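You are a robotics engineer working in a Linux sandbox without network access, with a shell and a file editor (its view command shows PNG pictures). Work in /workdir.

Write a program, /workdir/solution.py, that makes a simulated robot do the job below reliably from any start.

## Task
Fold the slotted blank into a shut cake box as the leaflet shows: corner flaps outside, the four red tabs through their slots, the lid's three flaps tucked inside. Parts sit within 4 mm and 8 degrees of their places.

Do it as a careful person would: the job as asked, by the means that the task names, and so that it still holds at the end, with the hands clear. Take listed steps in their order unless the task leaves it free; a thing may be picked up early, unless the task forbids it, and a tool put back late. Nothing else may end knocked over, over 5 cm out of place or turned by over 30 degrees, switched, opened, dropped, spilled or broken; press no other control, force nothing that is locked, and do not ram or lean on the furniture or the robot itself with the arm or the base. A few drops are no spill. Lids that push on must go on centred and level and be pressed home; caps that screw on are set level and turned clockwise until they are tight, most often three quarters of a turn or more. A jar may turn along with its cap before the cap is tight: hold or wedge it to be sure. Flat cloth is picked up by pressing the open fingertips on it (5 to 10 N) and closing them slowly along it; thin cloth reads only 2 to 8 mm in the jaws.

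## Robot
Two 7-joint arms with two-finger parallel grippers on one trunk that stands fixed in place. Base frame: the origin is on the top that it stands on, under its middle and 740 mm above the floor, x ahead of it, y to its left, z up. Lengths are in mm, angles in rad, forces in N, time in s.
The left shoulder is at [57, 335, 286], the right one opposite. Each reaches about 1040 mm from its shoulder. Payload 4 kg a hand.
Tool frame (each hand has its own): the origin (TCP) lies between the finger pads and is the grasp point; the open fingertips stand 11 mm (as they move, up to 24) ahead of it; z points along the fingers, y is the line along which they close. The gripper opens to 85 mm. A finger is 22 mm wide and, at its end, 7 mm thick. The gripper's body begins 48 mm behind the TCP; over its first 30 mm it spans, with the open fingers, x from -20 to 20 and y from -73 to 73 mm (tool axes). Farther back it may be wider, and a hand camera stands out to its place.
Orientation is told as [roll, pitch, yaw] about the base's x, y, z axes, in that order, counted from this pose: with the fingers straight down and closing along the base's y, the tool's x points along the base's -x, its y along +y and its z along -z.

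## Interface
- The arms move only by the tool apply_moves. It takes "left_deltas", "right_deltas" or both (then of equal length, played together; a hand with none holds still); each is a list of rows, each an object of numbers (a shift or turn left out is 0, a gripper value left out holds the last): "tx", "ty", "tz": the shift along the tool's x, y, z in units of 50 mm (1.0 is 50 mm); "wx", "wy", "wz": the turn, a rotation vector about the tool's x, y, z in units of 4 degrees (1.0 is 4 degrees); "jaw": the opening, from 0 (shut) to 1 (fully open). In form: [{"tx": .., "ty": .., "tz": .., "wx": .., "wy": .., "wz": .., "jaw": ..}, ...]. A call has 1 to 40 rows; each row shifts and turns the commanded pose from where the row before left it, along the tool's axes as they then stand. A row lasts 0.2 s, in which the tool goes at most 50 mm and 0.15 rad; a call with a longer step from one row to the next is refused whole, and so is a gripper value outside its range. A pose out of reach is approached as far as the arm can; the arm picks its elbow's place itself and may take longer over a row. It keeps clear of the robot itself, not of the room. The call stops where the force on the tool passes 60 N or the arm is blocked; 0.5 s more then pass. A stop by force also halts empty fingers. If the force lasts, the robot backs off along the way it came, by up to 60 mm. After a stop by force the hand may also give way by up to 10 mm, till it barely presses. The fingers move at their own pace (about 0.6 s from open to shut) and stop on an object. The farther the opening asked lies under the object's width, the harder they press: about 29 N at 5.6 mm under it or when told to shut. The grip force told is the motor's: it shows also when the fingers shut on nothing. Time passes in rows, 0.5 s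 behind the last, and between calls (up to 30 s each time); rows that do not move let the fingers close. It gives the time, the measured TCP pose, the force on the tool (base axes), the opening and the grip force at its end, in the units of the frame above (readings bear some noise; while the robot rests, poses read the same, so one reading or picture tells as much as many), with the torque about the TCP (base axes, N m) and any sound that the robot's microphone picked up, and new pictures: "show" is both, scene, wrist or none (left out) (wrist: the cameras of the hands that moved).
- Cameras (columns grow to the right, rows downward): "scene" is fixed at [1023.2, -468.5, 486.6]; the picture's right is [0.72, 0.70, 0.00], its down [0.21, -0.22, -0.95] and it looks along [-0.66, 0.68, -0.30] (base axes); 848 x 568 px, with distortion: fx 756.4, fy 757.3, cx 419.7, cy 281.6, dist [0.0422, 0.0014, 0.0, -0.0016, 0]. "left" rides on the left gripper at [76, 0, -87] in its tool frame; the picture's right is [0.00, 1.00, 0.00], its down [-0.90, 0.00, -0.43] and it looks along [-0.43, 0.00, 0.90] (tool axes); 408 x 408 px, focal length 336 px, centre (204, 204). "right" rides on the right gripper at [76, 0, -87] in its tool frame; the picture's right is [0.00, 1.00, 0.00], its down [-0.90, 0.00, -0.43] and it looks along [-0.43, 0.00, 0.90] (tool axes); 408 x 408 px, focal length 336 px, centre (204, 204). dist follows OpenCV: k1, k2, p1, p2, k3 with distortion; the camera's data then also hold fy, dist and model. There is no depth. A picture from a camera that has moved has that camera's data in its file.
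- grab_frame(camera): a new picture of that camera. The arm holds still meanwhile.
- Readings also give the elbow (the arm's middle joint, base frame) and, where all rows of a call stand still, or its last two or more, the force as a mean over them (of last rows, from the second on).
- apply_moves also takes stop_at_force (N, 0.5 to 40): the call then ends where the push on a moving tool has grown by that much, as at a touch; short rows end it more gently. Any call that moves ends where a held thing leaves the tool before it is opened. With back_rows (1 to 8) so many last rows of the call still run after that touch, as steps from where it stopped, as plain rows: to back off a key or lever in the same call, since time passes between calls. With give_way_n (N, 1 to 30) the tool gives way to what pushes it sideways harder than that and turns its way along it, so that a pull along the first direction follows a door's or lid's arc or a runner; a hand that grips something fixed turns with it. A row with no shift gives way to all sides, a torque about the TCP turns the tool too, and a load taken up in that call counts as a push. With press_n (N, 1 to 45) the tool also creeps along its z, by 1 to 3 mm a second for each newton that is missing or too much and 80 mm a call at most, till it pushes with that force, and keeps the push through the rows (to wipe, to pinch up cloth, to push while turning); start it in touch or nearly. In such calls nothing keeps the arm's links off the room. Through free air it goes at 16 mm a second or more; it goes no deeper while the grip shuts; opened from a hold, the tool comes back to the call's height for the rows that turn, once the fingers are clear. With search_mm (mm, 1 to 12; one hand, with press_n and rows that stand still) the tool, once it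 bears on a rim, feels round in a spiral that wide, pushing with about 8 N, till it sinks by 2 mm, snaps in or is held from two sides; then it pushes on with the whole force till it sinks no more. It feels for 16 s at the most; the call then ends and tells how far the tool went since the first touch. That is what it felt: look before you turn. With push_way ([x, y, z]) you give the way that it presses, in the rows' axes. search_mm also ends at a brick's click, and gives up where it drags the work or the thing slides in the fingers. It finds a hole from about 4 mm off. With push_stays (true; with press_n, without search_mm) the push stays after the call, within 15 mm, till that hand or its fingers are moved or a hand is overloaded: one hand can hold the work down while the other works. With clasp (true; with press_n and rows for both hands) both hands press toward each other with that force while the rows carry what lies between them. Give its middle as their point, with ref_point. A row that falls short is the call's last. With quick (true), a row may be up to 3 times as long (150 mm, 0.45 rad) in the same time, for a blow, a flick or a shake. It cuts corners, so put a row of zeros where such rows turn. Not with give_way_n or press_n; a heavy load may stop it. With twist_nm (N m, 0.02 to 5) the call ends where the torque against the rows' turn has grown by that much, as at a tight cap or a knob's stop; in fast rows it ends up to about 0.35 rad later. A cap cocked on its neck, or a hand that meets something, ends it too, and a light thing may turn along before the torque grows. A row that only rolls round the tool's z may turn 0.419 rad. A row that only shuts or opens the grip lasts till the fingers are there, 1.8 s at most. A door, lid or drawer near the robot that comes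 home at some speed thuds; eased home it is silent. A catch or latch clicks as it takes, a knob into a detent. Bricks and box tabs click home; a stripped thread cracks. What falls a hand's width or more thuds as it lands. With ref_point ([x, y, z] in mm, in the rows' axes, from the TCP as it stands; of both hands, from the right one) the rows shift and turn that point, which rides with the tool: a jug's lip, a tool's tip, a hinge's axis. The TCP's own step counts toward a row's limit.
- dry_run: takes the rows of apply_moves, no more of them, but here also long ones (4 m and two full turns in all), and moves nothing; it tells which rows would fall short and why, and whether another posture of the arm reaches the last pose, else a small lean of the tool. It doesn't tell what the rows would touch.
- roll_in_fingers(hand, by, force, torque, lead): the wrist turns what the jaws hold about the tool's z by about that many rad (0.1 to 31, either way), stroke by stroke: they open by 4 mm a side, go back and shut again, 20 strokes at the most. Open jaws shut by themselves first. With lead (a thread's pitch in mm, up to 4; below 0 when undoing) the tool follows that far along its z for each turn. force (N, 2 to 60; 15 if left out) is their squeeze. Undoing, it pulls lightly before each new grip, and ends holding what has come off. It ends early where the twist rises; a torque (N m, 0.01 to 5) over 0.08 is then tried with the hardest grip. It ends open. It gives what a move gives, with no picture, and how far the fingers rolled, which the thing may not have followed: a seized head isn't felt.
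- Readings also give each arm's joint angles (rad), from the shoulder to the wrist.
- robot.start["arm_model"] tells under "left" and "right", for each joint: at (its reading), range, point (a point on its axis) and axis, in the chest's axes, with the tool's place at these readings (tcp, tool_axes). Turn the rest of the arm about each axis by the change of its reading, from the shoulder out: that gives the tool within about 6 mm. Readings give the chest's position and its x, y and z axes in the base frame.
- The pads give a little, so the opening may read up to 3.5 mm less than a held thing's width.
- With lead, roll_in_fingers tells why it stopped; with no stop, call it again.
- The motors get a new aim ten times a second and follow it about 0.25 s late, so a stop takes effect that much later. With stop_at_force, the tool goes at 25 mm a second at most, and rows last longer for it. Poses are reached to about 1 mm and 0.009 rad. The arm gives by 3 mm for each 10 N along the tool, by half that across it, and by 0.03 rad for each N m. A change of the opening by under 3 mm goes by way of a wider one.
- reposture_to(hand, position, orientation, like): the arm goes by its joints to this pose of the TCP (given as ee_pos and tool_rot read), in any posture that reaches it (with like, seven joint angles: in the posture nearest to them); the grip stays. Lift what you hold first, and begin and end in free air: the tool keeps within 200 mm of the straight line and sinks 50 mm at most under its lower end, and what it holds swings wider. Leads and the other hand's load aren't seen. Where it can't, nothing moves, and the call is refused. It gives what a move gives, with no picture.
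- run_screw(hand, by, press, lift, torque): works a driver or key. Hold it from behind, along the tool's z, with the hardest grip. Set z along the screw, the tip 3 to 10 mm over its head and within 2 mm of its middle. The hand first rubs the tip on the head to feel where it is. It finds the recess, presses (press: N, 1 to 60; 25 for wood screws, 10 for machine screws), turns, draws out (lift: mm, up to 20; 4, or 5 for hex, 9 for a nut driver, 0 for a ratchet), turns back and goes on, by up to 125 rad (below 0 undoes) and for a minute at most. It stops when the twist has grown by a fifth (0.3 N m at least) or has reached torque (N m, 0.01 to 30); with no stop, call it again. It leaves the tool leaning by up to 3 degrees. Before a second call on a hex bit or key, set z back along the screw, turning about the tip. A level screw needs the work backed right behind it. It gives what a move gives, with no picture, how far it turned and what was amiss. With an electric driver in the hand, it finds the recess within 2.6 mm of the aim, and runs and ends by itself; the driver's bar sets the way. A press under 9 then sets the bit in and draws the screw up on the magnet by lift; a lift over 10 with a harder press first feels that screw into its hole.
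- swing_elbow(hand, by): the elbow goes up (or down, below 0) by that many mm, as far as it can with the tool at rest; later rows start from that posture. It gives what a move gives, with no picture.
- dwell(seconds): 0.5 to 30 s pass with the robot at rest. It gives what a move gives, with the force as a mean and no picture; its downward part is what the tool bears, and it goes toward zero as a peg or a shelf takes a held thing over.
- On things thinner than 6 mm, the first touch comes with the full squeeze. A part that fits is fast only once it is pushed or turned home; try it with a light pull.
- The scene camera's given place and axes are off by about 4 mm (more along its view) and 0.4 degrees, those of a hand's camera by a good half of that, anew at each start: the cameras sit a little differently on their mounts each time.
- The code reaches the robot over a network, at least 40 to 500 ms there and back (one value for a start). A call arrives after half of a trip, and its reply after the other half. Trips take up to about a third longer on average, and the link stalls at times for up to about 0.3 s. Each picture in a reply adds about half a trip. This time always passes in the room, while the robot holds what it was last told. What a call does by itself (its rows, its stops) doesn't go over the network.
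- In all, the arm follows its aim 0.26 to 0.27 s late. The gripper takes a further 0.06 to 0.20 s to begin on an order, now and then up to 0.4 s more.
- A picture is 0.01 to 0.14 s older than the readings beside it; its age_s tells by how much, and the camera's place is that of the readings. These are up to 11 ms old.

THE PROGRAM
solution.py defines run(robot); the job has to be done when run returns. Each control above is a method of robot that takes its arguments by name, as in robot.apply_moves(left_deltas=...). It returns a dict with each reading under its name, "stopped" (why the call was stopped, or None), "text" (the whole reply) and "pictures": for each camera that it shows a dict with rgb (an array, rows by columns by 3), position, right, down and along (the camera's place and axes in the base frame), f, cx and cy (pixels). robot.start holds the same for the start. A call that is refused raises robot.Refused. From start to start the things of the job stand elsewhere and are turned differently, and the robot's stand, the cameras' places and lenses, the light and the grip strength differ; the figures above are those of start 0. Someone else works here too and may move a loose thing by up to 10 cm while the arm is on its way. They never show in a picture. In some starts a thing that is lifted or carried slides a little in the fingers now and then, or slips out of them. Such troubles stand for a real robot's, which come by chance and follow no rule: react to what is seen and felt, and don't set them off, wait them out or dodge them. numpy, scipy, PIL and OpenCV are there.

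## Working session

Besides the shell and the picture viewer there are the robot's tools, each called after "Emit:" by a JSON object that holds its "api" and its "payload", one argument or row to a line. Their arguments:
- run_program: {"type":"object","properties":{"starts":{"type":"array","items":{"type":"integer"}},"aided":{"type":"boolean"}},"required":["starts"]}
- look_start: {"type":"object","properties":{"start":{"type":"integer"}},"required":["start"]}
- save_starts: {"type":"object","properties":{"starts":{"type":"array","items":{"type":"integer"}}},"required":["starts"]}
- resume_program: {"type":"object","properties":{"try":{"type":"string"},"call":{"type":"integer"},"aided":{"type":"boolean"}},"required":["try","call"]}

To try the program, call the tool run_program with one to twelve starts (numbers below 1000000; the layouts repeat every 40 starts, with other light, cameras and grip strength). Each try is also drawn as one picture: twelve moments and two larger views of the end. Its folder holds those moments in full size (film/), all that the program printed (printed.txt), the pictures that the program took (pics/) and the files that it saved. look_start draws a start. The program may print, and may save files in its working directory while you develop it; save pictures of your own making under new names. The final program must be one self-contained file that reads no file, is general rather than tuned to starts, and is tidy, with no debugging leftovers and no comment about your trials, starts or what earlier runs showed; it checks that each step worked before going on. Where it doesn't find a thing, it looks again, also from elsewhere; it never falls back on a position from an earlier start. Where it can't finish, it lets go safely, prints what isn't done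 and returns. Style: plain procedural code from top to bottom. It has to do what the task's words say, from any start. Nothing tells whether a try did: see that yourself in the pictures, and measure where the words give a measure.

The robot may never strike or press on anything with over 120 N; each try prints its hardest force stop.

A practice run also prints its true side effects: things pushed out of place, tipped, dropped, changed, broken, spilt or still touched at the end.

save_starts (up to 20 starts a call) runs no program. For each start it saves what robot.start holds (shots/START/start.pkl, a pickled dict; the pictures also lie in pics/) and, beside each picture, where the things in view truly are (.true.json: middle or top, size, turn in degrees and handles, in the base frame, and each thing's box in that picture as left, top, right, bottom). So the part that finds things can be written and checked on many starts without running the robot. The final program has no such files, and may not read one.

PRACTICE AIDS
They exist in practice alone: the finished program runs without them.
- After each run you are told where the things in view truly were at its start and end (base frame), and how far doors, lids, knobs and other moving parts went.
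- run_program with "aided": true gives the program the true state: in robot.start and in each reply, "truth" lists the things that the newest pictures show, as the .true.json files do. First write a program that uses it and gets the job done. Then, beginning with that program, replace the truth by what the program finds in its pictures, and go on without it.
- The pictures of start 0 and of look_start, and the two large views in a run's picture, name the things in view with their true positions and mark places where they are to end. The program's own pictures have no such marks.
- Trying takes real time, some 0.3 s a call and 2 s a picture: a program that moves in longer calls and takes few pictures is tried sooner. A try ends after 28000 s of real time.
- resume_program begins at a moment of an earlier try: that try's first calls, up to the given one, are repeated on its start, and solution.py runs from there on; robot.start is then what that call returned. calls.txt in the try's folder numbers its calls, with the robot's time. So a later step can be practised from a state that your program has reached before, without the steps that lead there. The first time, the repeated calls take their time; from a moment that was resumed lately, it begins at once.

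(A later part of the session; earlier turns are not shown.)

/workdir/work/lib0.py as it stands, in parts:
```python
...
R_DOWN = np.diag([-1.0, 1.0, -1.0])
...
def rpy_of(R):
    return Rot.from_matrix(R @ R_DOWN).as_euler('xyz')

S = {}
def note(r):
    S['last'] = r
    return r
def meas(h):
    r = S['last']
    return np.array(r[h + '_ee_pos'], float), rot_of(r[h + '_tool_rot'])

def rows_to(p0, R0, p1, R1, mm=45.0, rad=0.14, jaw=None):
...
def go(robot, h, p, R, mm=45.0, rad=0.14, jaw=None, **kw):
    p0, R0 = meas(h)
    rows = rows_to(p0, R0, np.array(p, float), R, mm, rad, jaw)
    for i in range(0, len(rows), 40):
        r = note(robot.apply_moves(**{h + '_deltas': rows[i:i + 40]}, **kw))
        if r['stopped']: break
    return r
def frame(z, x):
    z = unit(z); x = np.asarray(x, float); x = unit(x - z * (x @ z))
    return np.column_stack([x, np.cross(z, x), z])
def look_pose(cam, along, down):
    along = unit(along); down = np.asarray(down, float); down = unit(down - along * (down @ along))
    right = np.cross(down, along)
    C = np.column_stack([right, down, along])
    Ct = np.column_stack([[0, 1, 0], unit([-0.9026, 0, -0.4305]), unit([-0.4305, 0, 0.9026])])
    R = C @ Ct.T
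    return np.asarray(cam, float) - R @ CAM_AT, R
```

View /workdir/work/v.png

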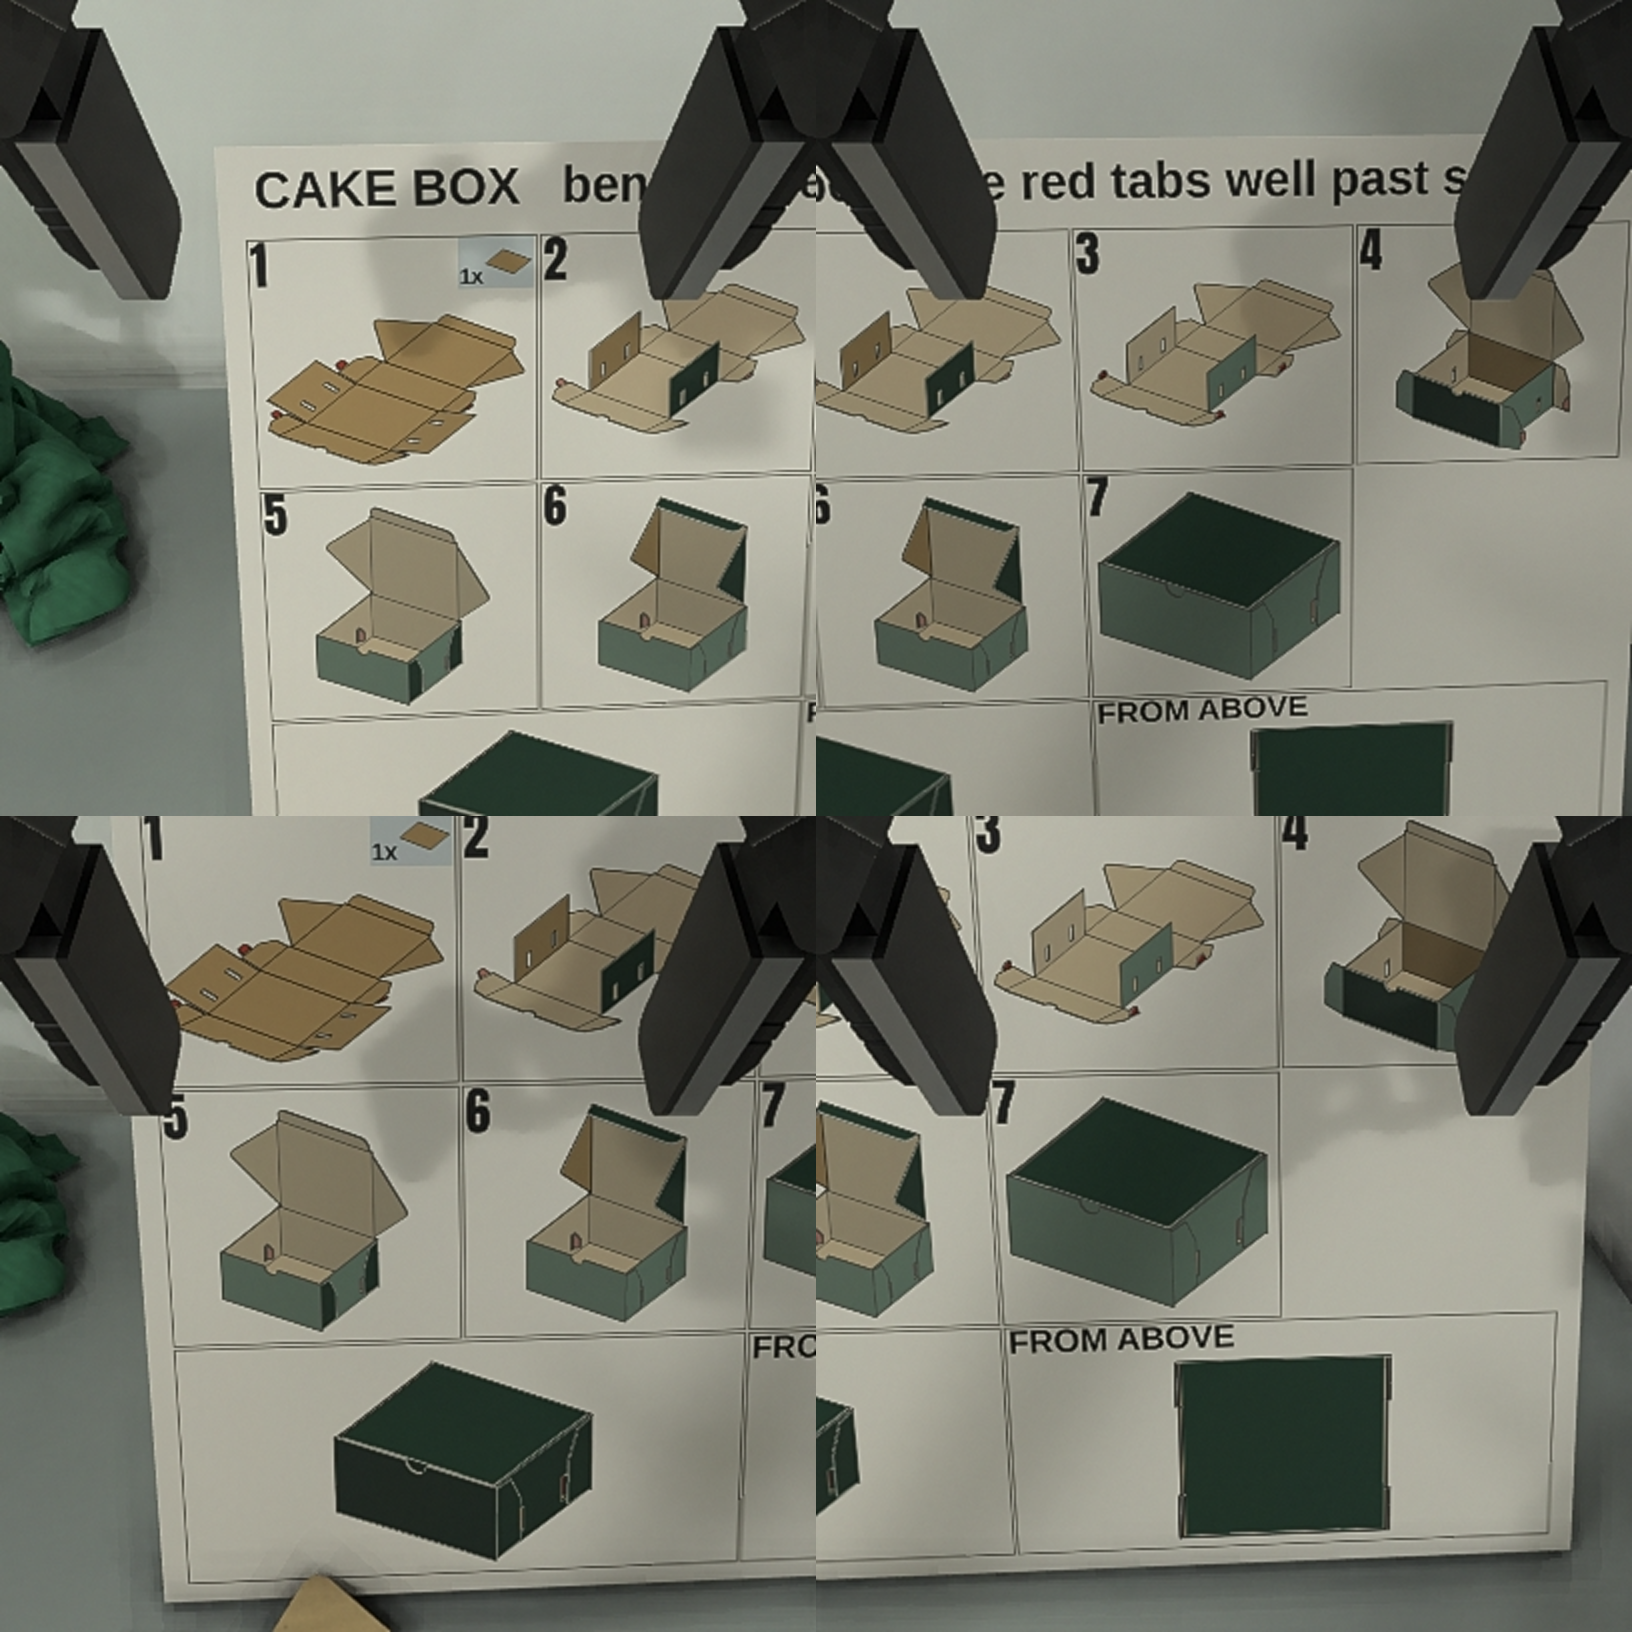

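```bash
cd /workdir; cat > work/geo1.py <<'E'
import json,pickle,numpy as np,cv2,glob
from collections import defaultdict
acc=defaultdict(list)
ims=[]
for s in range(40):
    d=pickle.load(open(f'shots/{s}/start.pkl','rb'))
    th={}
    for c in ['scene','left','right']:
        for t in json.load(open(f'shots/{s}/pics/000_{c}.true.json'))['things']:
            th[t['name']]=t
    b=th['sturdy cake box']; a=np.radians(b['yaw'])
    R=np.array([[np.cos(a),-np.sin(a),0],[np.sin(a),np.cos(a),0],[0,0,1]])
    c=np.array(b['centre']);c[2]=0
    for n,t in th.items():
        if 'pivot' in t:
            acc[n[16:]].append(np.r_[R.T@(t['pivot']-c),R.T@(t['centre']-c),t['now']])
    P=d['pictures']['scene']
    xs,ys=np.meshgrid(np.arange(700,-700,-4.),np.arange(750,-750,-4.),indexing='ij')
    X=np.stack([xs,ys,0*xs],-1)-P['position']
    z=X@P['along'];u=X@P['right']/z;v=X@P['down']/z
    u=np.where(z>0,u*P['f']+P['cx'],-1);v=v*P['f']+P['cy']
    im=cv2.remap(P['rgb'][:,:,::-1],u.astype('f4'),v.astype('f4'),cv2.INTER_LINEAR)
    f=lambda x,y:(int((750-y)/4),int((700-x)/4))
    for q in [(60,330),(60,-330),(0,0)]: cv2.circle(im,f(*q),12,(0,0,255),1)
    cv2.line(im,f(300,750),f(300,-750),(0,255,0),1)
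    cv2.putText(im,str(s),(5,25),0,0.9,(0,255,255),2)
    ims.append(im)
np.set_printoptions(precision=1,suppress=True)
for n,v in sorted(acc.items()): print(n,len(v),np.mean(v,0),np.std(v,0)[-1])
sel=[0,8,13,14,15,16,23,25,29,32,34,37,39,28,30,26]
cv2.imwrite('work/v.png',np.vstack([np.hstack([ims[k] for k in sel[i*4:i*4+4]]) for i in range(4)]))
E
python3 work/geo1.py
```

```text
back left corner flap 22 [-71.   94.9   1.  -85.   93.2   3.   10. ] 0.0
back left tab 23 [-100.6   80.4    6.  -105.6   80.4    8.    16. ] 0.0
back right corner flap 25 [70.9 94.9  1.  84.7 93.3  3.  10. ] 0.0
back right tab 21 [100.4  80.6   6.  105.6  80.5   8.   16. ] 0.0
back wall 30 [-0.  60.9  1.   0.  94.4  1.   0. ] 0.0
front left corner flap 24 [-70.9 -94.3   8.  -84.8 -92.3  10.   10. ] 0.0
front left tab 24 [-100.6  -79.1   10.  -105.6  -78.5   12.    16. ] 0.0
front right corner flap 27 [ 70.9 -94.3   8.   84.8 -91.9  10.   10. ] 0.0
front right tab 22 [100.5 -79.   10.  105.7 -78.3  12.   16. ] 0.0
front wall 28 [  0.1 -61.    1.   -0.  -93.4   8.   12. ] 0.0
left dust flap 16 [-66.6 187.3   1.  -86.9 188.3   6.   14. ] 0.0
left wall 24 [ -69.1   -0.1    1.  -102.2   -0.1    9.    14. ] 0.0
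lid 17 [ -0.1 127.9   1.   -0.  188.1   1.    0. ] 0.0
right dust flap 20 [ 66.5 187.2   1.   86.9 188.3   6.   14. ] 0.0
right wall 28 [ 69.   -0.    1.  102.3  -0.1   9.   14. ] 0.0
tuck flap 20 [  0.1 248.    1.    0.3 257.5   4.   16. ] 0.0
```

View /workdir/work/v.png

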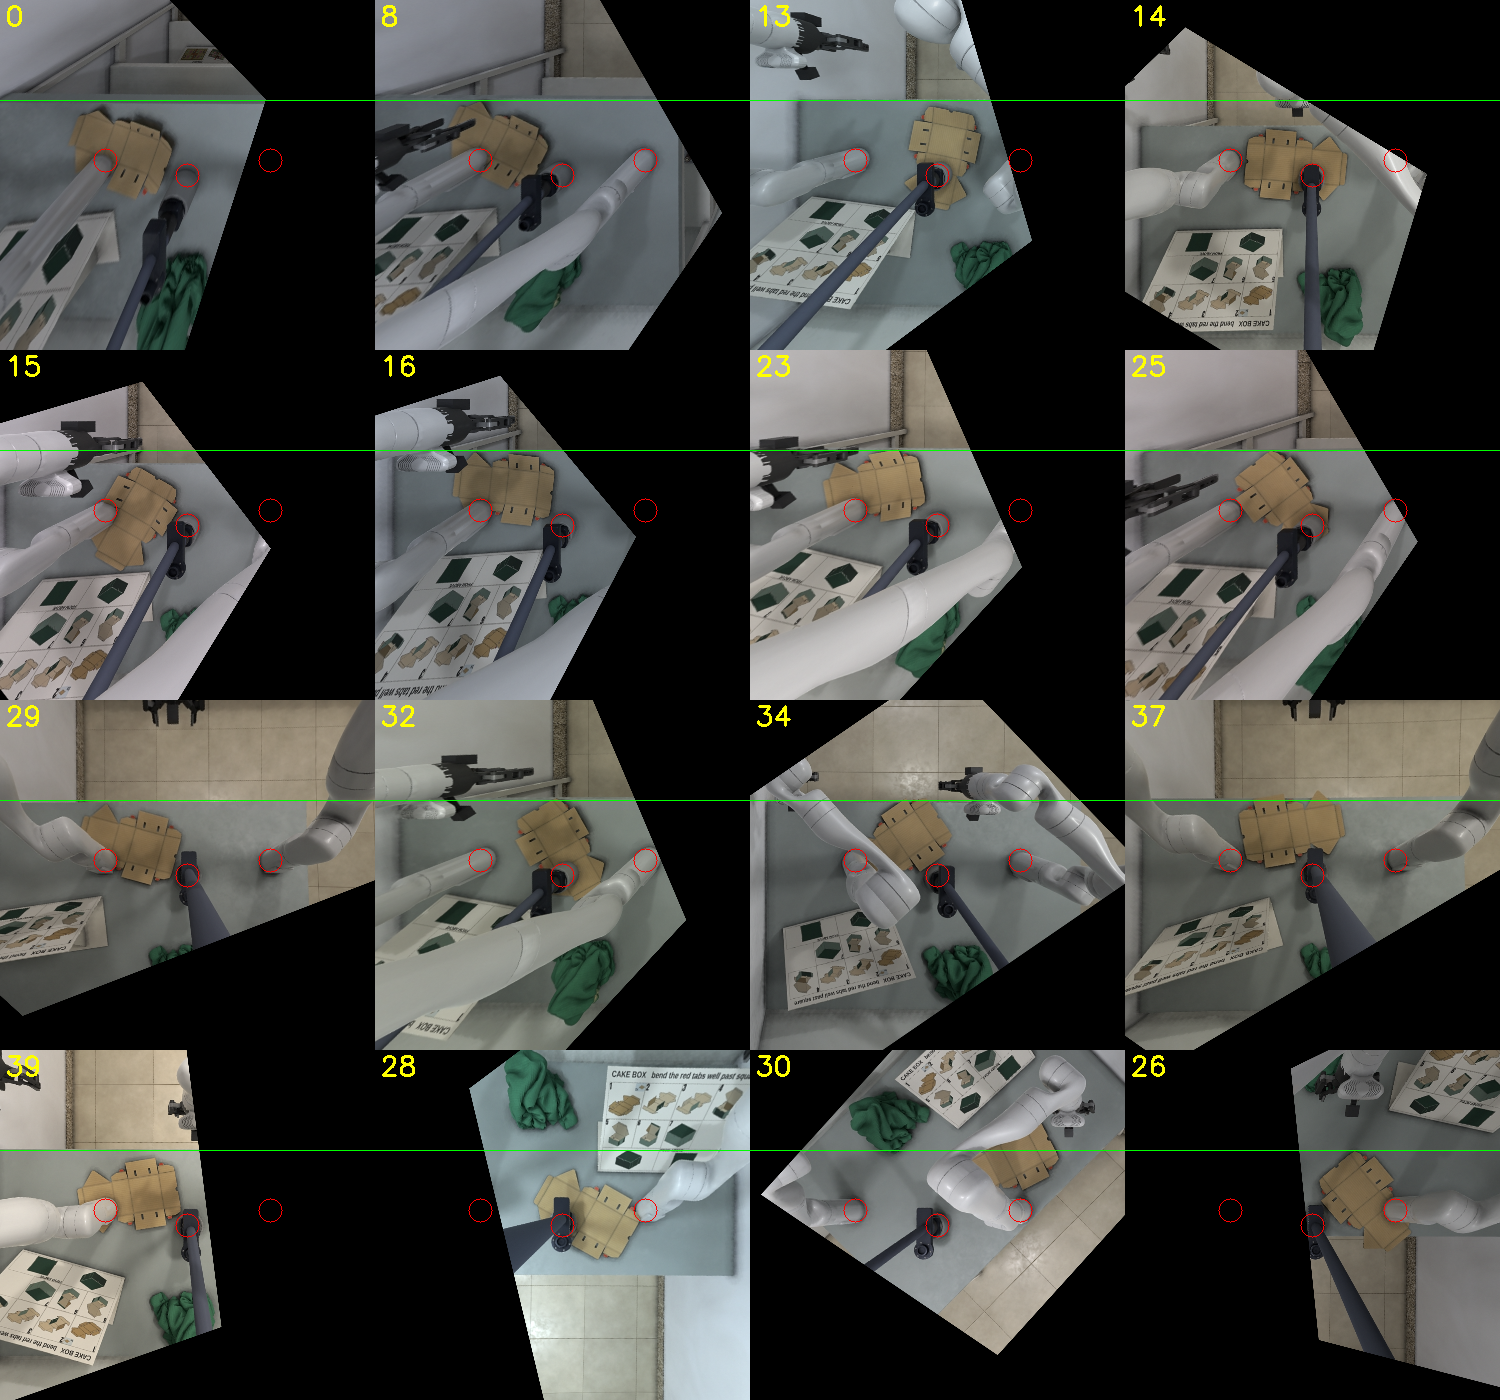

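```bash
cd /workdir; cat >> work/lib0.py <<'E'

def truth(robot, cam='scene'):
    r = robot.grab_frame(camera=cam)
    d = {t['name'][16:] or 'box': t for t in r['truth'] if 'sturdy' in t['name']}
    b = d.get('box')
    print('TRUTH', b and (b['centre'], b['yaw'], b['tilt']), {''.join(w[0] for w in k.split()): v['now'] for k, v in sorted(d.items()) if 'now' in v})
    return d
def boxframe(b):
    a = np.radians(b['yaw'])
    return np.array([b['centre'][0], b['centre'][1], 0.0]), Rot.from_euler('z', a).as_matrix()
def st(h, tag=''):
    r = S['last']
    print(tag, h, 't', r['time'], r[h + '_ee_pos'], r[h + '_tool_rot'], 'F', r[h + '_wrist_force'], 'open', r[h + '_opening'], r['stopped'], [l for l in r['text'].split('\n') if not l.startswith(('left_', 'right_', 'chest', 'time'))])
def path(robot, h, poses, mm=45.0, rad=0.14, jaw=None, start=None, **kw):
    p0, R0 = start or meas(h)
    rows = []
    for p, R in poses:
        rows += rows_to(p0, R0, np.array(p, float), R, mm, rad, jaw)
        p0, R0 = np.array(p, float), R
    for i in range(0, len(rows), 40):
        r = note(robot.apply_moves(**{h + '_deltas': rows[i:i + 40]}, **kw))
        if r['stopped']: break
    return r
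def jump(robot, h, p, R, **kw):
    return note(robot.reposture_to(hand=h, position=[float(v) for v in p], orientation=rpy_of(R).tolist(), **kw))
E
cat > work/e2.py <<'E'
def run(robot):
    t0 = time.time()
    note(robot.start)
    b = [t for t in robot.start['truth'] if t['name'] == 'sturdy cake box'][0]
    c, B = boxframe(b)
    W = lambda *v: c + B @ np.array(v, float)
    D = lambda *v: B @ np.array(v, float)
    # table touch with left, open then closed
    R0 = R_DOWN
    go(robot, 'left', [330, 250, 60], R0, jaw=1.0); st('left')
    go(robot, 'left', [330, 250, 0], R0, mm=3, stop_at_force=3); st('left', 'open touch')
    go(robot, 'left', [330, 250, 45], R0, jaw=0.5); st('left')
    go(robot, 'left', [330, 250, 0], R0, mm=3, stop_at_force=3); st('left', 'half touch')
    go(robot, 'left', [330, 250, 45], R0, jaw=0.0); st('left')
    go(robot, 'left', [330, 250, 0], R0, mm=3, stop_at_force=3); st('left', 'closed touch')
    note(robot.apply_moves(left_deltas=[dict(tz=0.06)])); st('left', '+3')
    note(robot.apply_moves(left_deltas=[dict(tz=0.0)] * 3)); st('left', '0')
    note(robot.apply_moves(left_deltas=[dict(tz=0.0)] * 3)); st('left', '0')
    note(robot.apply_moves(left_deltas=[dict(tz=0.02)])); st('left', '+1')
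    note(robot.apply_moves(right_deltas=[dict(jaw=0.0)] * 3)); st('left', 'other')
    go(robot, 'left', [330, 250, 150], R0); st('left')
    print('real', time.time() - t0)
    # holder
    lean = np.radians(25)
    Rh = frame(D(0, -np.sin(lean), -np.cos(lean)), D(0, 1, 0))
    tip = W(0, 0, 4)
    jump(robot, 'right', tip - Rh[:, 2] * 24 + [0, 0, 100], Rh); st('right')
    go(robot, 'right', tip - Rh[:, 2] * 24 + [0, 0, 10], Rh); st('right')
    note(robot.apply_moves(right_deltas=[{}] * 8, press_n=12, push_stays=True, push_way=(Rh.T @ [0, 0, -1]).tolist())); st('right', 'press')
    # worker
    lean = np.radians(45)
    Rw = frame(D(0, np.sin(lean), -np.cos(lean)), D(1, 0, 0))
    T = lambda tip, R: (tip - R[:, 2] * 24, R)
    jump(robot, 'left', *T(W(-30, -140, 100), Rw)); st('left')
    path(robot, 'left', [T(W(-30, -140, 7), Rw)]); st('left')
    truth(robot)
    for goal in (30, 60, 90, 105, 120):
        poses = [T(W(-30, -118, 7), Rw)] if goal == 30 else []
        for a in np.radians(np.arange({30: 20, 60: 30, 90: 40, 105: 70, 120: 80}[goal], goal + 1, 5)):
            u = np.array([0, -np.cos(a), np.sin(a)]); n = np.array([0, np.sin(a), np.cos(a)])
            poses.append(T(W(*(np.array([-30, -61, 1]) + 52 * u - 7 * n)), Rw))
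        path(robot, 'left', poses, mm=10); st('left', goal); st('right')
        truth(robot)
        poses = []
        for a in np.radians(np.arange(goal, max(goal - 45, 19), -5)):
            u = np.array([0, -np.cos(a), np.sin(a)]); n = np.array([0, np.sin(a), np.cos(a)])
            poses.append(T(W(*(np.array([-30, -61, 1]) + 52 * u - 7 * n)), Rw))
        path(robot, 'left', poses, mm=10)
        truth(robot)
    note(robot.dwell(seconds=20))
    truth(robot)
    print('real', time.time() - t0)
E
cat work/lib0.py work/e2.py > solution.py
```

```text
(no output)
```

Emit:
{"api": "run_program", "payload": {
  "starts": [19],
  "aided": true
}}

```text
start 19: the program crashed; ended at 43 s after 16 calls; force stops 0; side effects: cakebox is still touched; picture: runs/006_start19/film.png
truly, at the start (base frame, mm): sturdy cake box middle [220.0, -12.0, 1.0], turned -166.0 degrees; cake box leaflet middle [487.0, -317.0, 133.0], turned -87.0 degrees; green staff t-shirt middle [607.0, 143.0, 44.0], its own corners (two of the hem, then the upper outer ends) [[513.0, 135.0, 4.0], [617.0, 162.0, 2.0], [526.0, 14.0, 12.0], [538.0, 202.0, 1.0]], the middle of its top edge [717.0, 111.0, 5.0], 12% lying open; sturdy cake box left dust flap middle [350.0, -174.0, 6.0], turned to 14.0 degrees (shut 90.0, open 0.0); sturdy cake box front left tab middle [304.0, 90.0, 12.0], turned to 16.0 degrees (shut 84.0, open 0.0); sturdy cake box back left tab middle [342.0, -64.0, 8.0], turned to 16.0 degrees (shut 84.0, open 0.0); sturdy cake box tuck flap middle [282.0, -262.0, 4.0], turned to 16.0 degrees (shut 90.0, open 0.0); sturdy cake box back left corner flap middle [325.0, -82.0, 3.0], turned to 10.0 degrees (shut 90.0, open 0.0); sturdy cake box front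 left corner flap middle [280.0, 98.0, 10.0], turned to 10.0 degrees (shut 90.0, open 0.0); sturdy cake box lid middle [265.0, -194.0, 1.0], turned to -0.0 degrees (shut 90.0, open 0.0); sturdy cake box left wall middle [319.0, 13.0, 9.0], turned to 14.0 degrees (shut 90.0, open 0.0); sturdy cake box back wall middle [243.0, -103.0, 1.0], turned to -0.0 degrees (shut 90.0, open 0.0); sturdy cake box right dust flap middle [181.0, -215.0, 6.0], turned to 14.0 degrees (shut 90.0, open 0.0); sturdy cake box front wall middle [198.0, 79.0, 8.0], turned to 12.0 degrees (shut 90.0, open 0.0); sturdy cake box back right corner flap middle [160.0, -123.0, 3.0], turned to 10.0 degrees (shut 90.0, open 0.0)
truly, at the end (base frame, mm): sturdy cake box middle [220.0, -12.0, 1.0], turned -166.0 degrees; sturdy cake box back wall middle [243.0, -103.0, 1.0], turned to 0.0 degrees (shut 90.0, open 0.0); sturdy cake box left wall middle [319.0, 13.0, 9.0], turned to 14.0 degrees (shut 90.0, open 0.0); sturdy cake box front wall middle [198.0, 79.0, 8.0], turned to 12.0 degrees (shut 90.0, open 0.0); sturdy cake box right wall middle [121.0, -36.0, 9.0], turned to 14.0 degrees (shut 90.0, open 0.0); sturdy cake box back left corner flap middle [325.0, -82.0, 3.0], turned to 10.0 degrees (shut 90.0, open 0.0); sturdy cake box back right corner flap middle [160.0, -122.0, 3.0], turned to 10.0 degrees (shut 90.0, open 0.0); sturdy cake box back left tab middle [342.0, -64.0, 8.0], turned to 16.0 degrees (shut 84.0, open 0.0); sturdy cake box back right tab middle [137.0, -115.0, 8.0], turned to 16.0 degrees (shut 84.0, open 0.0); sturdy cake box front left corner flap middle [280.0, 98.0, 10.0], turned to 10.0 degrees (shut 90.0, open 0.0); sturdy cake box front right corner flap middle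 [116.0, 57.0, 10.0], turned to 10.0 degrees (shut 90.0, open 0.0); sturdy cake box front left tab middle [304.0, 90.0, 12.0], turned to 16.0 degrees (shut 84.0, open 0.0); sturdy cake box front right tab middle [99.0, 39.0, 12.0], turned to 16.0 degrees (shut 84.0, open 0.0); sturdy cake box lid middle [265.0, -194.0, 1.0], turned to -0.0 degrees (shut 90.0, open 0.0); sturdy cake box left dust flap middle [350.0, -173.0, 6.0], turned to 14.0 degrees (shut 90.0, open 0.0); sturdy cake box right dust flap middle [181.0, -215.0, 6.0], turned to 14.0 degrees (shut 90.0, open 0.0)
truly, parts that move: sturdy cake box left dust flap turns from 90 (shut) to 0 (open) degrees: 14 at the start, 14 to 14 on the way, 14 at the end; sturdy cake box front left tab turns from 84 (shut) to 0 (open) degrees: 16 at the start, 16 to 16 on the way, 16 at the end; sturdy cake box back left tab turns from 84 (shut) to 0 (open) degrees: 16 at the start, 16 to 16 on the way, 16 at the end; sturdy cake box tuck flap turns from 90 (shut) to 0 (open) degrees: 16 at the start, 16 to 16 on the way, 16 at the end; sturdy cake box back left corner flap turns from 90 (shut) to 0 (open) degrees: 10 at the start, 10 to 10 on the way, 10 at the end; sturdy cake box front left corner flap turns from 90 (shut) to 0 (open) degrees: 10 at the start, 10 to 10 on the way, 10 at the end; sturdy cake box lid turns from 90 (shut) to 0 (open) degrees: -0 at the start, -0 to -0 on the way, -0 at the end; sturdy cake box left wall turns from 90 (shut) to 0 (open) degrees: 14 at the start, 14 to 14 on the way, 14 at the end
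6.283]", "stopped in row 10 (left hand): the force on the tool changed by as much as was asked; the commanded pose now lies on the row's line, as far along as the tool got"]
+3 left t 17.0 [329.1, 250.1, 24.0] [0.002, -0.002, -0.006] F [-1.1, 1.1, 9.4] open 0.0 None ["left joints allow a turn about the tool's z of: [1.571, -6.283]"]
0 left t 18.5 [329.1, 250.1, 24.0] [0.002, -0.002, -0.006] F [-1.4, 0.7, 9.9] open 0.0 None ["left joints allow a turn about the tool's z of: [1.571, -6.283]"]
0 left t 20.0 [329.1, 250.1, 24.0] [0.002, -0.002, -0.006] F [-0.8, 0.8, 10.2] open 0.0 None ["left joints allow a turn about the tool's z of: [1.571, -6.283]"]
+1 left t 21.2 [329.1, 250.1, 24.0] [0.002, -0.002, -0.006] F [-1.4, -0.1, 13.8] open 0.0 None ["left joints allow a turn about the tool's z of: [1.571, -6.283]"]
other left t 23.6 [329.1, 250.1, 24.0] [0.002, -0.002, -0.006] F [-0.9, 0.3, 13.4] open 0.0 None ["right joints allow a turn about the tool's z of: [6.109, -1.222]"]
 left t 25.3 [329.9, 251.1, 146.7] [-0.004, 0.002, 0.007] F [-0.3, -0.1, -0.4] open 0.0 None ["left joints allow a turn about the tool's z of: [1.745, -6.109]"]
real 26.951602697372437
 right t 37.0 [222.0, -21.8, 125.7] [0.0, -0.438, 1.817] F [1.1, -0.4, 0.0] open 0.0 None []
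 right t 39.4 [223.4, -21.0, 36.0] [0.002, -0.434, 1.81] F [0.6, -0.8, -0.1] open 0.0 None ["right joints allow a turn about the tool's z of: [2.443, -6.283]"]
press right t 41.9 [223.2, -21.0, 27.4] [-0.001, -0.436, 1.813] F [0.7, -1.0, 12.4] open 0.0 None ["right joints allow a turn about the tool's z of: [2.443, -6.283]"]
Traceback (most recent call last):
  File "solution.py", line 115, in run
    jump(robot, 'left', *T(W(-30, -140, 100), Rw)); st('left')
    ~~~~^^^^^^^^^^^^^^^^^^^^^^^^^^^^^^^^^^^^^^^^^^
  File "solution.py", line 81, in jump
    return note(robot.reposture_to(hand=h, position=[float(v) for v in p], orientation=rpy_of(R).tolist(), **kw))
                ~~~~~~~~~~~~~~~~~~^^^^^^^^^^^^^^^^^^^^^^^^^^^^^^^^^^^^^^^^^^^^^^^^^^^^^^^^^^^^^^^^^^^^^^^^^^^^^^
Refused: it found no way there; nothing moved
```

```bash
cd /workdir; head -7 runs/006_start19/printed.txt | cut -c1-200; ls runs/006_start19/film
```

```text
 left t 2.1 [331.4, 250.7, 59.8] [-0.002, 0.0, 0.0] F [-0.5, 0.1, -0.3] open 85.3 None ["left joints allow a turn about the tool's z of: [1.571, -6.283]"]
open touch left t 6.7 [328.1, 250.7, 10.7] [0.0, 0.0, 0.0] F [0.2, 0.1, 0.2] open 85.3 stopped in row 18 (left hand): the force on the tool changed by as much as was asked; the commanded pose now lies
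 left t 8.4 [330.7, 249.8, 45.1] [0.002, -0.004, 0.002] F [-0.5, 0.2, -0.2] open 42.4 None ["left joints allow a turn about the tool's z of: [1.571, -6.283]"]
half touch left t 11.3 [329.9, 249.7, 22.2] [0.0, 0.0, 0.002] F [0.5, 0.5, 0.0] open 42.4 stopped in row 10 (left hand): the force on the tool changed by as much as was asked; the commanded pose now l
 left t 13.0 [330.7, 249.0, 45.7] [0.002, -0.004, -0.006] F [0.6, -0.5, -1.0] open 0.0 None ["left joints allow a turn about the tool's z of: [1.571, -6.283]"]
closed touch left t 15.8 [328.9, 250.1, 24.0] [0.002, -0.002, -0.006] F [-0.2, -0.2, 0.7] open 0.0 stopped in row 10 (left hand): the force on the tool changed by as much as was asked; the commanded p
+3 left t 17.0 [329.1, 250.1, 24.0] [0.002, -0.002, -0.006] F [-1.1, 1.1, 9.4] open 0.0 None ["left joints allow a turn about the tool's z of: [1.571, -6.283]"]
00_0s.png
01_7s.png
02_7s.png
03_13s.png
04_18s.png
05_18s.png
06_24s.png
07_24s.png
08_37s.png
09_42s.png
10_42s.png
11_43s.png
```

View /workdir/runs/006_start19/film.png

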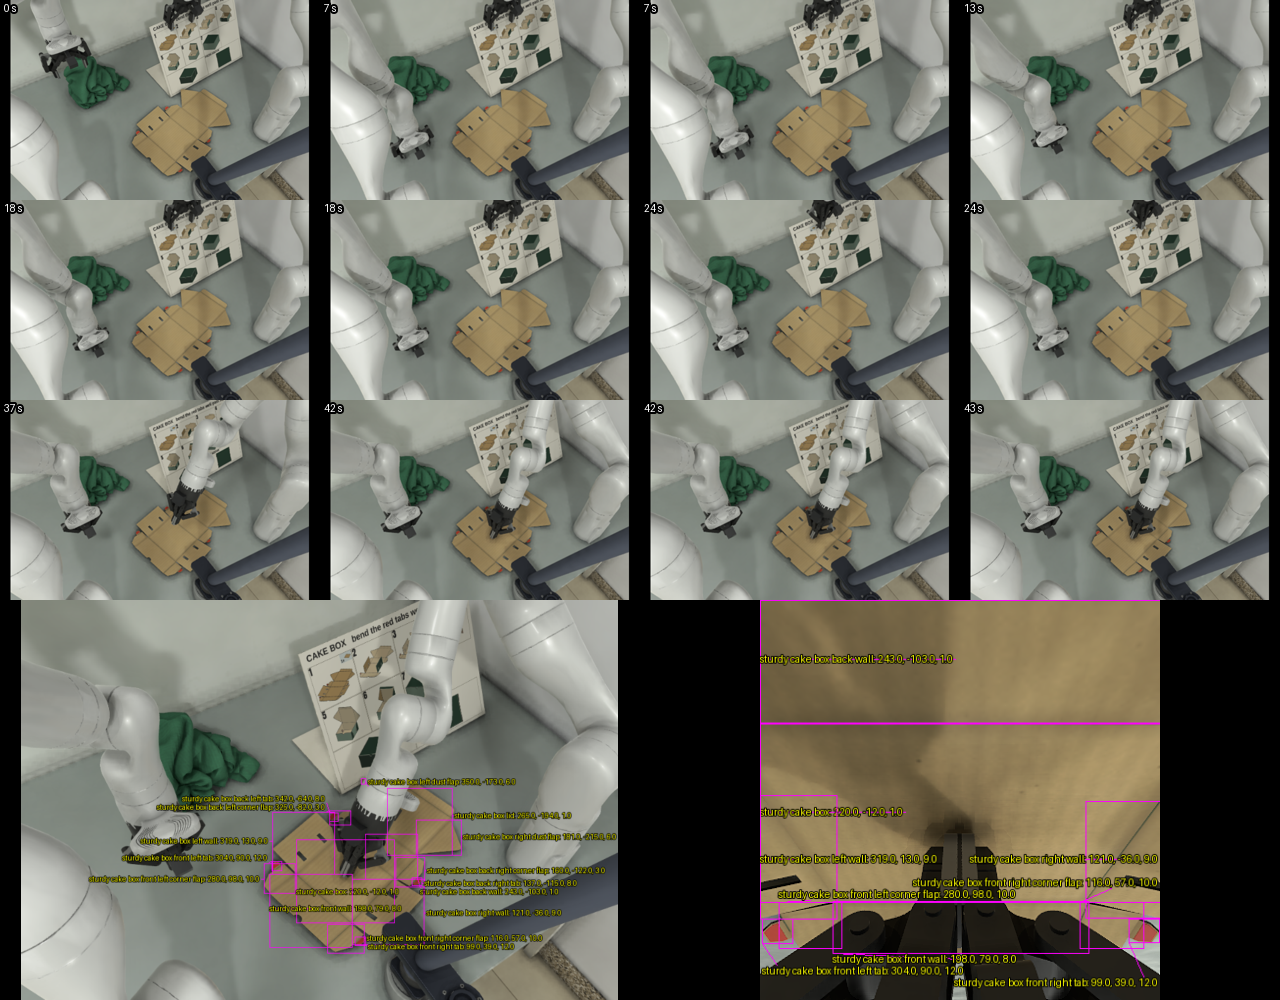

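```bash
cd /workdir; cat > work/k0.py <<'E'
import pickle,numpy as np
from scipy.spatial.transform import Rotation as Rot
np.set_printoptions(precision=2,suppress=True)
for s in (0,19):
  d=pickle.load(open(f'shots/{s}/start.pkl','rb'))
  for h in ('left','right'):
    m=d['arm_model'][h]
    P=np.array(m['point']);A=np.array(m['axis']);tcp=np.array(m['tcp']);T=np.array(m['tool_axes']).T
    for i in range(6,-1,-1):
        R=Rot.from_rotvec(A[i]/np.linalg.norm(A[i])*-m['at'][i]).as_matrix()
        P[i+1:]=(P[i+1:]-P[i])@R.T+P[i];A[i+1:]=A[i+1:]@R.T;tcp=R@(tcp-P[i])+P[i];T=R@T
    print(h);print(np.c_[P,A]);print(tcp,T.T.tolist() and T.T.round(2).tolist())
E
python3 work/k0.py | head -18
python3 - <<'E'
import pickle,numpy as np
np.set_printoptions(precision=2,suppress=True,linewidth=200)
for s in range(0,40,3):
  d=pickle.load(open(f'/workdir/shots/{s}/start.pkl','rb'))
  print(s,d['left_ee_pos'],d['left_joint angles'],d['right_ee_pos'],d['right_joint angles'],d['left_tool_rot'],d['right_tool_rot'])
E
```

```text
left
[[  60.    330.   -128.3     0.      0.     -1.  ]
 [  60.01  335.37   -0.     -0.      1.      0.  ]
 [  59.94  341.73  210.42    0.      0.      1.  ]
 [  60.    335.37  420.77   -0.      1.     -0.  ]
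 [  59.98  329.    629.22   -0.     -0.      1.  ]
 [  59.99  328.78  735.18   -0.      1.      0.  ]
 [  59.99  328.65  902.58   -0.     -0.      1.  ]]
[  59.94  328.64 1044.68] [[-1.0, -0.0, -0.0], [0.0, -1.0, -0.0], [-0.0, -0.0, 1.0]]
right
[[  60.   -330.   -128.3     0.      0.      1.  ]
 [  60.01 -335.36    0.     -0.      1.      0.  ]
 [  59.95 -341.74  210.39    0.      0.     -1.  ]
 [  59.94 -335.36  420.79    0.      1.     -0.  ]
 [  59.99 -329.02  629.28   -0.     -0.     -1.  ]
 [  59.97 -328.75  735.16   -0.      1.     -0.  ]
 [  59.92 -328.58  902.56    0.     -0.     -1.  ]]
[  59.9  -328.47 1044.66] [[-1.0, -0.0, -0.0], [0.0, -1.0, 0.0], [-0.0, 0.0, 1.0]]
0 [427.9, 619.0, 293.7] [-0.508, 0.394, 0.244, 1.412, -0.096, 1.346, -2.388] [368.8, 73.0, 342.8] [0.93, 0.476, 0.028, 1.117, -0.012, 1.548, 2.236] [0.0, 0.0, 0.0] [0.0, 0.0, 0.0]
3 [364.0, 257.5, 244.3] [-1.88, -0.81, -1.237, 1.96, -0.756, 1.525, -2.327] [460.1, -572.0, 292.0] [-0.199, 0.415, 0.531, 1.424, -0.211, 1.358, -2.403] [0.0, -0.002, -0.002] [0.0, 0.0, 0.0]
6 [364.1, 257.6, 244.3] [-1.861, -0.764, -1.274, 1.96, -0.728, 1.484, -2.372] [393.1, -527.3, 341.2] [-0.161, 0.187, 0.468, 1.557, -0.084, 1.419, -2.508] [0.0, -0.002, 0.0] [0.0, 0.0, 0.0]
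9 [373.9, 335.6, 260.3] [1.916, -0.597, 1.381, 1.974, 0.604, 1.342, 2.412] [448.0, -488.9, 260.3] [0.155, 0.356, 0.756, 1.665, -0.258, 1.222, -2.484] [0.0, -0.002, 0.002] [0.0, -0.002, 0.0]
12 [429.7, 163.5, 296.3] [-0.188, 0.36, -0.85, 1.585, 0.276, 1.323, 2.443] [474.0, -266.5, 341.9] [-0.618, 0.538, -1.3, 1.421, 0.517, 1.564, 2.498] [0.0, 0.0, 0.002] [0.0, -0.002, 0.0]
15 [447.5, 490.7, 260.6] [0.11, 0.347, 0.698, 1.662, -0.236, 1.218, -2.503] [371.7, 57.4, 268.1] [0.89, 0.478, 0.0, 1.354, 0.0, 1.307, 2.25] [0.0, 0.0, 0.0] [0.0, 0.0, 0.0]
18 [543.0, -24.7, 320.2] [0.579, 0.757, -0.155, 0.7, 0.106, 1.689, 2.461] [393.6, -441.0, 300.8] [0.815, 0.37, 1.546, 1.778, -0.379, 1.368, -2.33] [0.0, 0.0, 0.0] [0.0, 0.0, 0.0]
21 [363.7, 257.8, 244.1] [-1.81, -0.585, -1.424, 1.96, -0.599, 1.326, -2.564] [439.3, -610.8, 274.6] [-0.454, 0.417, 0.283, 1.443, -0.117, 1.297, -2.396] [-0.002, 0.0, 0.0] [0.0, 0.0, 0.0]
24 [414.1, 628.0, 289.2] [-0.522, 0.387, 0.269, 1.44, -0.103, 1.328, -2.346] [373.8, 42.9, 307.0] [0.864, 0.435, -0.007, 1.299, 0.003, 1.408, 2.271] [0.0, 0.0, 0.0] [0.0, 0.0, 0.0]
27 [371.6, -58.3, 250.5] [0.979, 0.49, 0.14, 1.396, -0.07, 1.26, 2.307] [426.2, -460.1, 342.9] [0.377, 0.234, 0.927, 1.559, -0.188, 1.44, -2.581] [0.0, 0.0, 0.0] [0.0, -0.002, 0.0]
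30 [373.5, 335.4, 244.2] [-2.091, -0.693, -1.337, 1.957, -0.679, 1.417, -2.199] [379.1, -554.1, 307.5] [-0.267, 0.209, 0.435, 1.637, -0.091, 1.316, -2.426] [0.0, 0.0, 0.0] [0.0, 0.0, 0.0]
33 [454.9, 66.9, 263.9] [0.342, 0.461, -0.379, 1.438, 0.173, 1.274, 2.405] [443.5, -314.4, 296.4] [-2.218, -0.806, -1.328, 1.646, -0.785, 1.691, -2.269] [0.0, 0.0, 0.0] [0.0, -0.002, 0.002]
36 [373.9, 335.6, 244.1] [1.913, -0.536, 1.47, 2.011, 0.567, 1.246, 2.478] [443.6, -554.0, 279.3] [-0.143, 0.372, 0.559, 1.536, -0.202, 1.292, -2.416] [0.0, -0.001, 0.0] [0.0, 0.0, 0.0]
39 [424.4, 461.5, 340.8] [-0.042, 0.183, 0.38, 1.555, -0.068, 1.415, -2.716] [376.2, 0.8, 244.5] [0.768, 0.408, -0.054, 1.548, 0.023, 1.185, 2.314] [0.0, 0.0, 0.0] [0.0, 0.0, 0.0]
```

```bash
cd /workdir; cat > work/kin0.py <<'E'

SHOULDER = {'left': np.array([60., 330, 285.7]), 'right': np.array([60., -330, 285.7])}
SIGN = {'left': np.array([-1., 1, 1, 1, 1, 1, 1]), 'right': np.array([1., 1, -1, 1, -1, 1, -1])}
UPPER, FORE, HAND = 420.8, 314.4, 309.5
QLO = np.array([-3.054, -2.199, -3.054, 0.035, -3.054, -2.042, -3.054])
QHI = np.array([3.054, 2.199, 3.054, 2.531, 3.054, 2.042, 3.054])
def nrm(v):
    return v / np.linalg.norm(v, axis=-1, keepdims=True)
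def zyz(M, sign):
    b = np.arccos(np.clip(M[..., 2, 2], -1, 1)) * sign
    return np.arctan2(sign * M[..., 1, 2], sign * M[..., 0, 2]), b, np.arctan2(sign * M[..., 2, 1], -sign * M[..., 2, 0])
def ik(h, p, R, swivel, s2=1, s6=1):
    sh = SHOULDER[h]
    w = p - HAND * R[..., :, 2]
    d = np.linalg.norm(w - sh, axis=-1)
    u = (w - sh) / d[..., None]
    up = nrm(np.array([0, 0, 1.]) - u * u[..., 2:3])
    sw = np.asarray(swivel)[..., None]
    v = up * np.cos(sw) + np.cross(u, up) * np.sin(sw)
    a = np.arccos(np.clip((UPPER**2 + d**2 - FORE**2) / (2 * UPPER * d), -1, 1))[..., None]
    q4 = np.pi - np.arccos(np.clip((UPPER**2 + FORE**2 - d**2) / (2 * UPPER * FORE), -1, 1))
    z3 = u * np.cos(a) + v * np.sin(a)
    y3 = np.cross(v, u + 0 * v)
    e = sh + UPPER * z3
    z4 = nrm(w - e)
    M3 = np.stack([np.cross(y3, z3), y3, z3], -1)
    M4 = np.stack([np.cross(y3, z4), y3, z4], -1)
    q1, q2, q3 = zyz(M3, s2)
    q5, q6, q7 = zyz(np.swapaxes(M4, -1, -2) @ (R * [-1, -1, 1]), s6)
    q = np.stack(np.broadcast_arrays(q1, q2, q3, q4, q5, q6, q7), -1) * SIGN[h]
    return q, e, w
def margin(q):
    return np.minimum(q - QLO, QHI - q).min(-1)
E
cat work/lib0.py work/kin0.py > work/l.py; cd work; python3 - <<'E'
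from l import *
np.set_printoptions(precision=2,suppress=True,linewidth=200)
q,e,w=ik('left',np.array([427.9,619,293.7]),R_DOWN,np.radians([-10,-5,0,5,10]));print(q,e)
q,e,w=ik('right',np.array([368.8,73,342.8]),R_DOWN,np.radians([0]));print(q,e)
# feasible (azimuth, lean) at a few tips, joints 1-6 only
for tip in ([200,0,0],[200,100,0],[150,0,0],[280,0,0],[200,-100,0]):
  print(tip)
  for lean in (0,15,30,45,60,75):
    s=''
    for az in range(-180,180,15):
        a,l=np.radians([az,lean]); z=-np.array([np.sin(l)*np.cos(a),np.sin(l)*np.sin(a),np.cos(l)])
        R=frame(z,[1,0.01,0.3])
        q,e,w=ik('left',np.array(tip)-24*z,R,np.radians(np.arange(-60,61,15)))
        m=np.minimum(q-QLO,QHI-q)[:,[1,3,5]].min(-1)
        s+='#' if m[4]>0.05 else ('+' if m.max()>0.05 else '.')
    print(lean,s[:12],s[12:])
E
```

```text
[[-0.91  0.41 -0.37  1.4   0.15  1.35 -2.61]
 [-0.79  0.4  -0.19  1.4   0.07  1.35 -2.54]
 [-0.67  0.39  0.    1.4   0.    1.34 -2.48]
 [-0.54  0.4   0.19  1.4  -0.07  1.35 -2.41]
 [-0.43  0.41  0.37  1.4  -0.15  1.35 -2.34]] [[163.85 462.54 671.35]
 [175.02 445.93 673.52]
 [187.06 429.81 674.25]
 [199.87 414.3  673.52]
 [213.36 399.51 671.35]]
[[ 0.92  0.48  0.    1.12 -0.    1.55  2.22]] [[ 177.62 -176.5   659.43]]
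[200, 0, 0]
0 ############ ############
15 ############ ############
30 ############ #####......#
45 ############ #####......#
60 ############ #####......#
75 #####......# ######....##
[200, 100, 0]
0 ############ ############
15 .########### ####........
30 .########### ####........
45 .########### #####.......
60 ############ #####.......
75 ############ #######....#
[150, 0, 0]
0 ############ ############
15 ############ #######.####
30 ############ ####.......#
45 ############ ####.......#
60 ############ #####.....##
75 #####.....## ######...###
[280, 0, 0]
0 ############ ############
15 ############ ############
30 ############ #######....#
45 ############ ######.....#
60 #######...## ######.....#
75 #####+...... #######...##
[200, -100, 0]
0 ############ ############
15 ############ ############
30 ############ ############
45 ############ ######...###
60 #####.....+# ######...###
75 ###+........ #######..###
```

```bash
cd /workdir; cat > work/mot0.py <<'E'

CMD = {}
JAW = {'left': 85.0, 'right': 85.0}
def begin(robot):
    note(robot.start)
    for h in ('left', 'right'):
        CMD[h] = meas(h); JAW[h] = robot.start[h + '_opening']
def path(robot, h, poses, mm=45.0, rad=0.14, jaw=None, **kw):
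    """poses: (p, R) or (p, R, opening mm)"""
    p0, R0 = CMD[h]
    rows = []
    for q in poses:
        p, R = np.array(q[0], float), q[1]
        j = q[2] if len(q) > 2 else jaw
        rows += rows_to(p0, R0, p, R, mm, rad, None if j is None else j / 85)
        p0, R0 = p, R
    CMD[h] = (p0, R0)
    for i in range(0, len(rows), 40):
        r = note(robot.apply_moves(**{h + '_deltas': rows[i:i + 40]}, **kw))
        if r['stopped']:
            print('STOP', r['stopped']); CMD[h] = meas(h); break
    return r
def best_q(h, p, R, sw=0.0):
    best = None
    for s2 in (1, -1):
        for s6 in (1, -1):
            q = ik(h, np.array(p, float), R, np.array(sw), s2, s6)[0]
            m = min(margin(q), 0.5) - 0.02 * np.abs(q - S['last'][h + '_joint angles']).sum()
            if best is None or m > best[0]: best = (m, q)
    return best[1]
def jump(robot, h, p, R, like=None):
    like = best_q(h, p, R) if like is None else like
    r = note(robot.reposture_to(hand=h, position=[float(v) for v in p], orientation=rpy_of(R).tolist(), like=[float(v) for v in like]))
    CMD[h] = (np.array(p, float), R)
    return r
def st(h, tag=''):
    r = S['last']
    p, R = meas(h)
    print(tag, h[0], 't', r['time'], 'err', np.round(p - CMD[h][0], 1), np.round(np.degrees(Rot.from_matrix(R @ CMD[h][1].T).as_rotvec()), 1), 'F', r[h + '_wrist_force'], 'open', r[h + '_opening'], r[h + '_finger_force'], [l for l in r['text'].split('\n') if not l.startswith(('left', 'right', 'chest', 'time', 'pictures'))])
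def tipz(w):
    return float(np.interp(w, [0, 20, 42, 64, 85], [24, 23.9, 22.2, 17.8, 10.7]))
def T(tip, R, w=0):
    return (np.array(tip, float) - R[:, 2] * tipz(w), R)
def lean_z(az, lean):
    a, l = np.radians([az, lean])
    return -np.array([np.sin(l) * np.cos(a), np.sin(l) * np.sin(a), np.cos(l)])
def snap(robot, h, cam, along, down):
    p, R = look_pose(cam, along, down)
    try:
        jump(robot, h, p, R)
    except robot.Refused as e:
        print('refused', cam, e); return
    return robot.grab_frame(camera=h)
E
cat > work/e2.py <<'E'
def run(robot):
    t0 = time.time()
    begin(robot)
    b = [t for t in robot.start['truth'] if t['name'] == 'sturdy cake box'][0]
    c, B = boxframe(b)
    W = lambda *v: c + B @ np.array(v, float)
    D = lambda *v: B @ np.array(v, float)
    # gripper geometry
    Rg = frame([0, 0, -1], [1, 0, 0])
    jump(robot, 'right', [330, -60, 200], Rg); st('right')
    for Rg in (frame([0, 0, -1], [1, 0, 0]), frame([0, 0, -1], [0, -1, 0])):
        jump(robot, 'right', [330, -60, 200], Rg); print(meas('right'))
        snap(robot, 'left', [330, 320, 370], [0, -1, -0.1], [0, 0, 1])
        snap(robot, 'left', [400, 170, 290], [-0.3, -1, -0.2], [0, 0, 1])
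        path(robot, 'right', [CMD['right']] * 4, jaw=0)
        robot.grab_frame(camera='left')
        path(robot, 'right', [CMD['right']] * 4, jaw=85)
    path(robot, 'right', [CMD['right']] * 4, jaw=0)
    jump(robot, 'left', [400, 300, 200], R_DOWN)
    path(robot, 'left', [CMD['left']] * 4, jaw=0)
    # holder
    Rh = frame(lean_z(-90, 10), [0, -1, 0])
    jump(robot, 'right', *T(W(45, 30, 100), Rh)); st('right')
    path(robot, 'right', [T(W(45, 30, 15), Rh)]); st('right')
    path(robot, 'right', [T(W(45, 30, 0), Rh)], mm=5); st('right', 'press')
    # worker
    Rw = frame(lean_z(20, 35), D(0, 1, 0))
    jump(robot, 'left', *T(W(-150, -30, 100), Rw)); st('left')
    path(robot, 'left', [T(W(-150, -30, 7), Rw)]); st('left')
    truth(robot)
    def arc(angles):
        poses = []
        for a in np.radians(angles):
            u = np.array([-np.cos(a), 0, np.sin(a)]); n = np.array([np.sin(a), 0, np.cos(a)])
            poses.append(T(W(*(np.array([-69, -30, 1]) + 56 * u - 7 * n)), Rw))
        return poses
    last = 14
    for goal in (30, 60, 90, 105, 120):
        path(robot, 'left', arc(np.linspace(last, goal, 10)), mm=10); st('left', goal); st('right')
        truth(robot)
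        last = max(goal - 45, 14)
        path(robot, 'left', arc(np.linspace(goal, last, 10)), mm=10)
        truth(robot)
    note(robot.dwell(seconds=20))
    truth(robot)
    print('real', time.time() - t0)
E
cat work/lib0.py work/kin0.py work/mot0.py work/e2.py > solution.py
```

```text
(no output)
```

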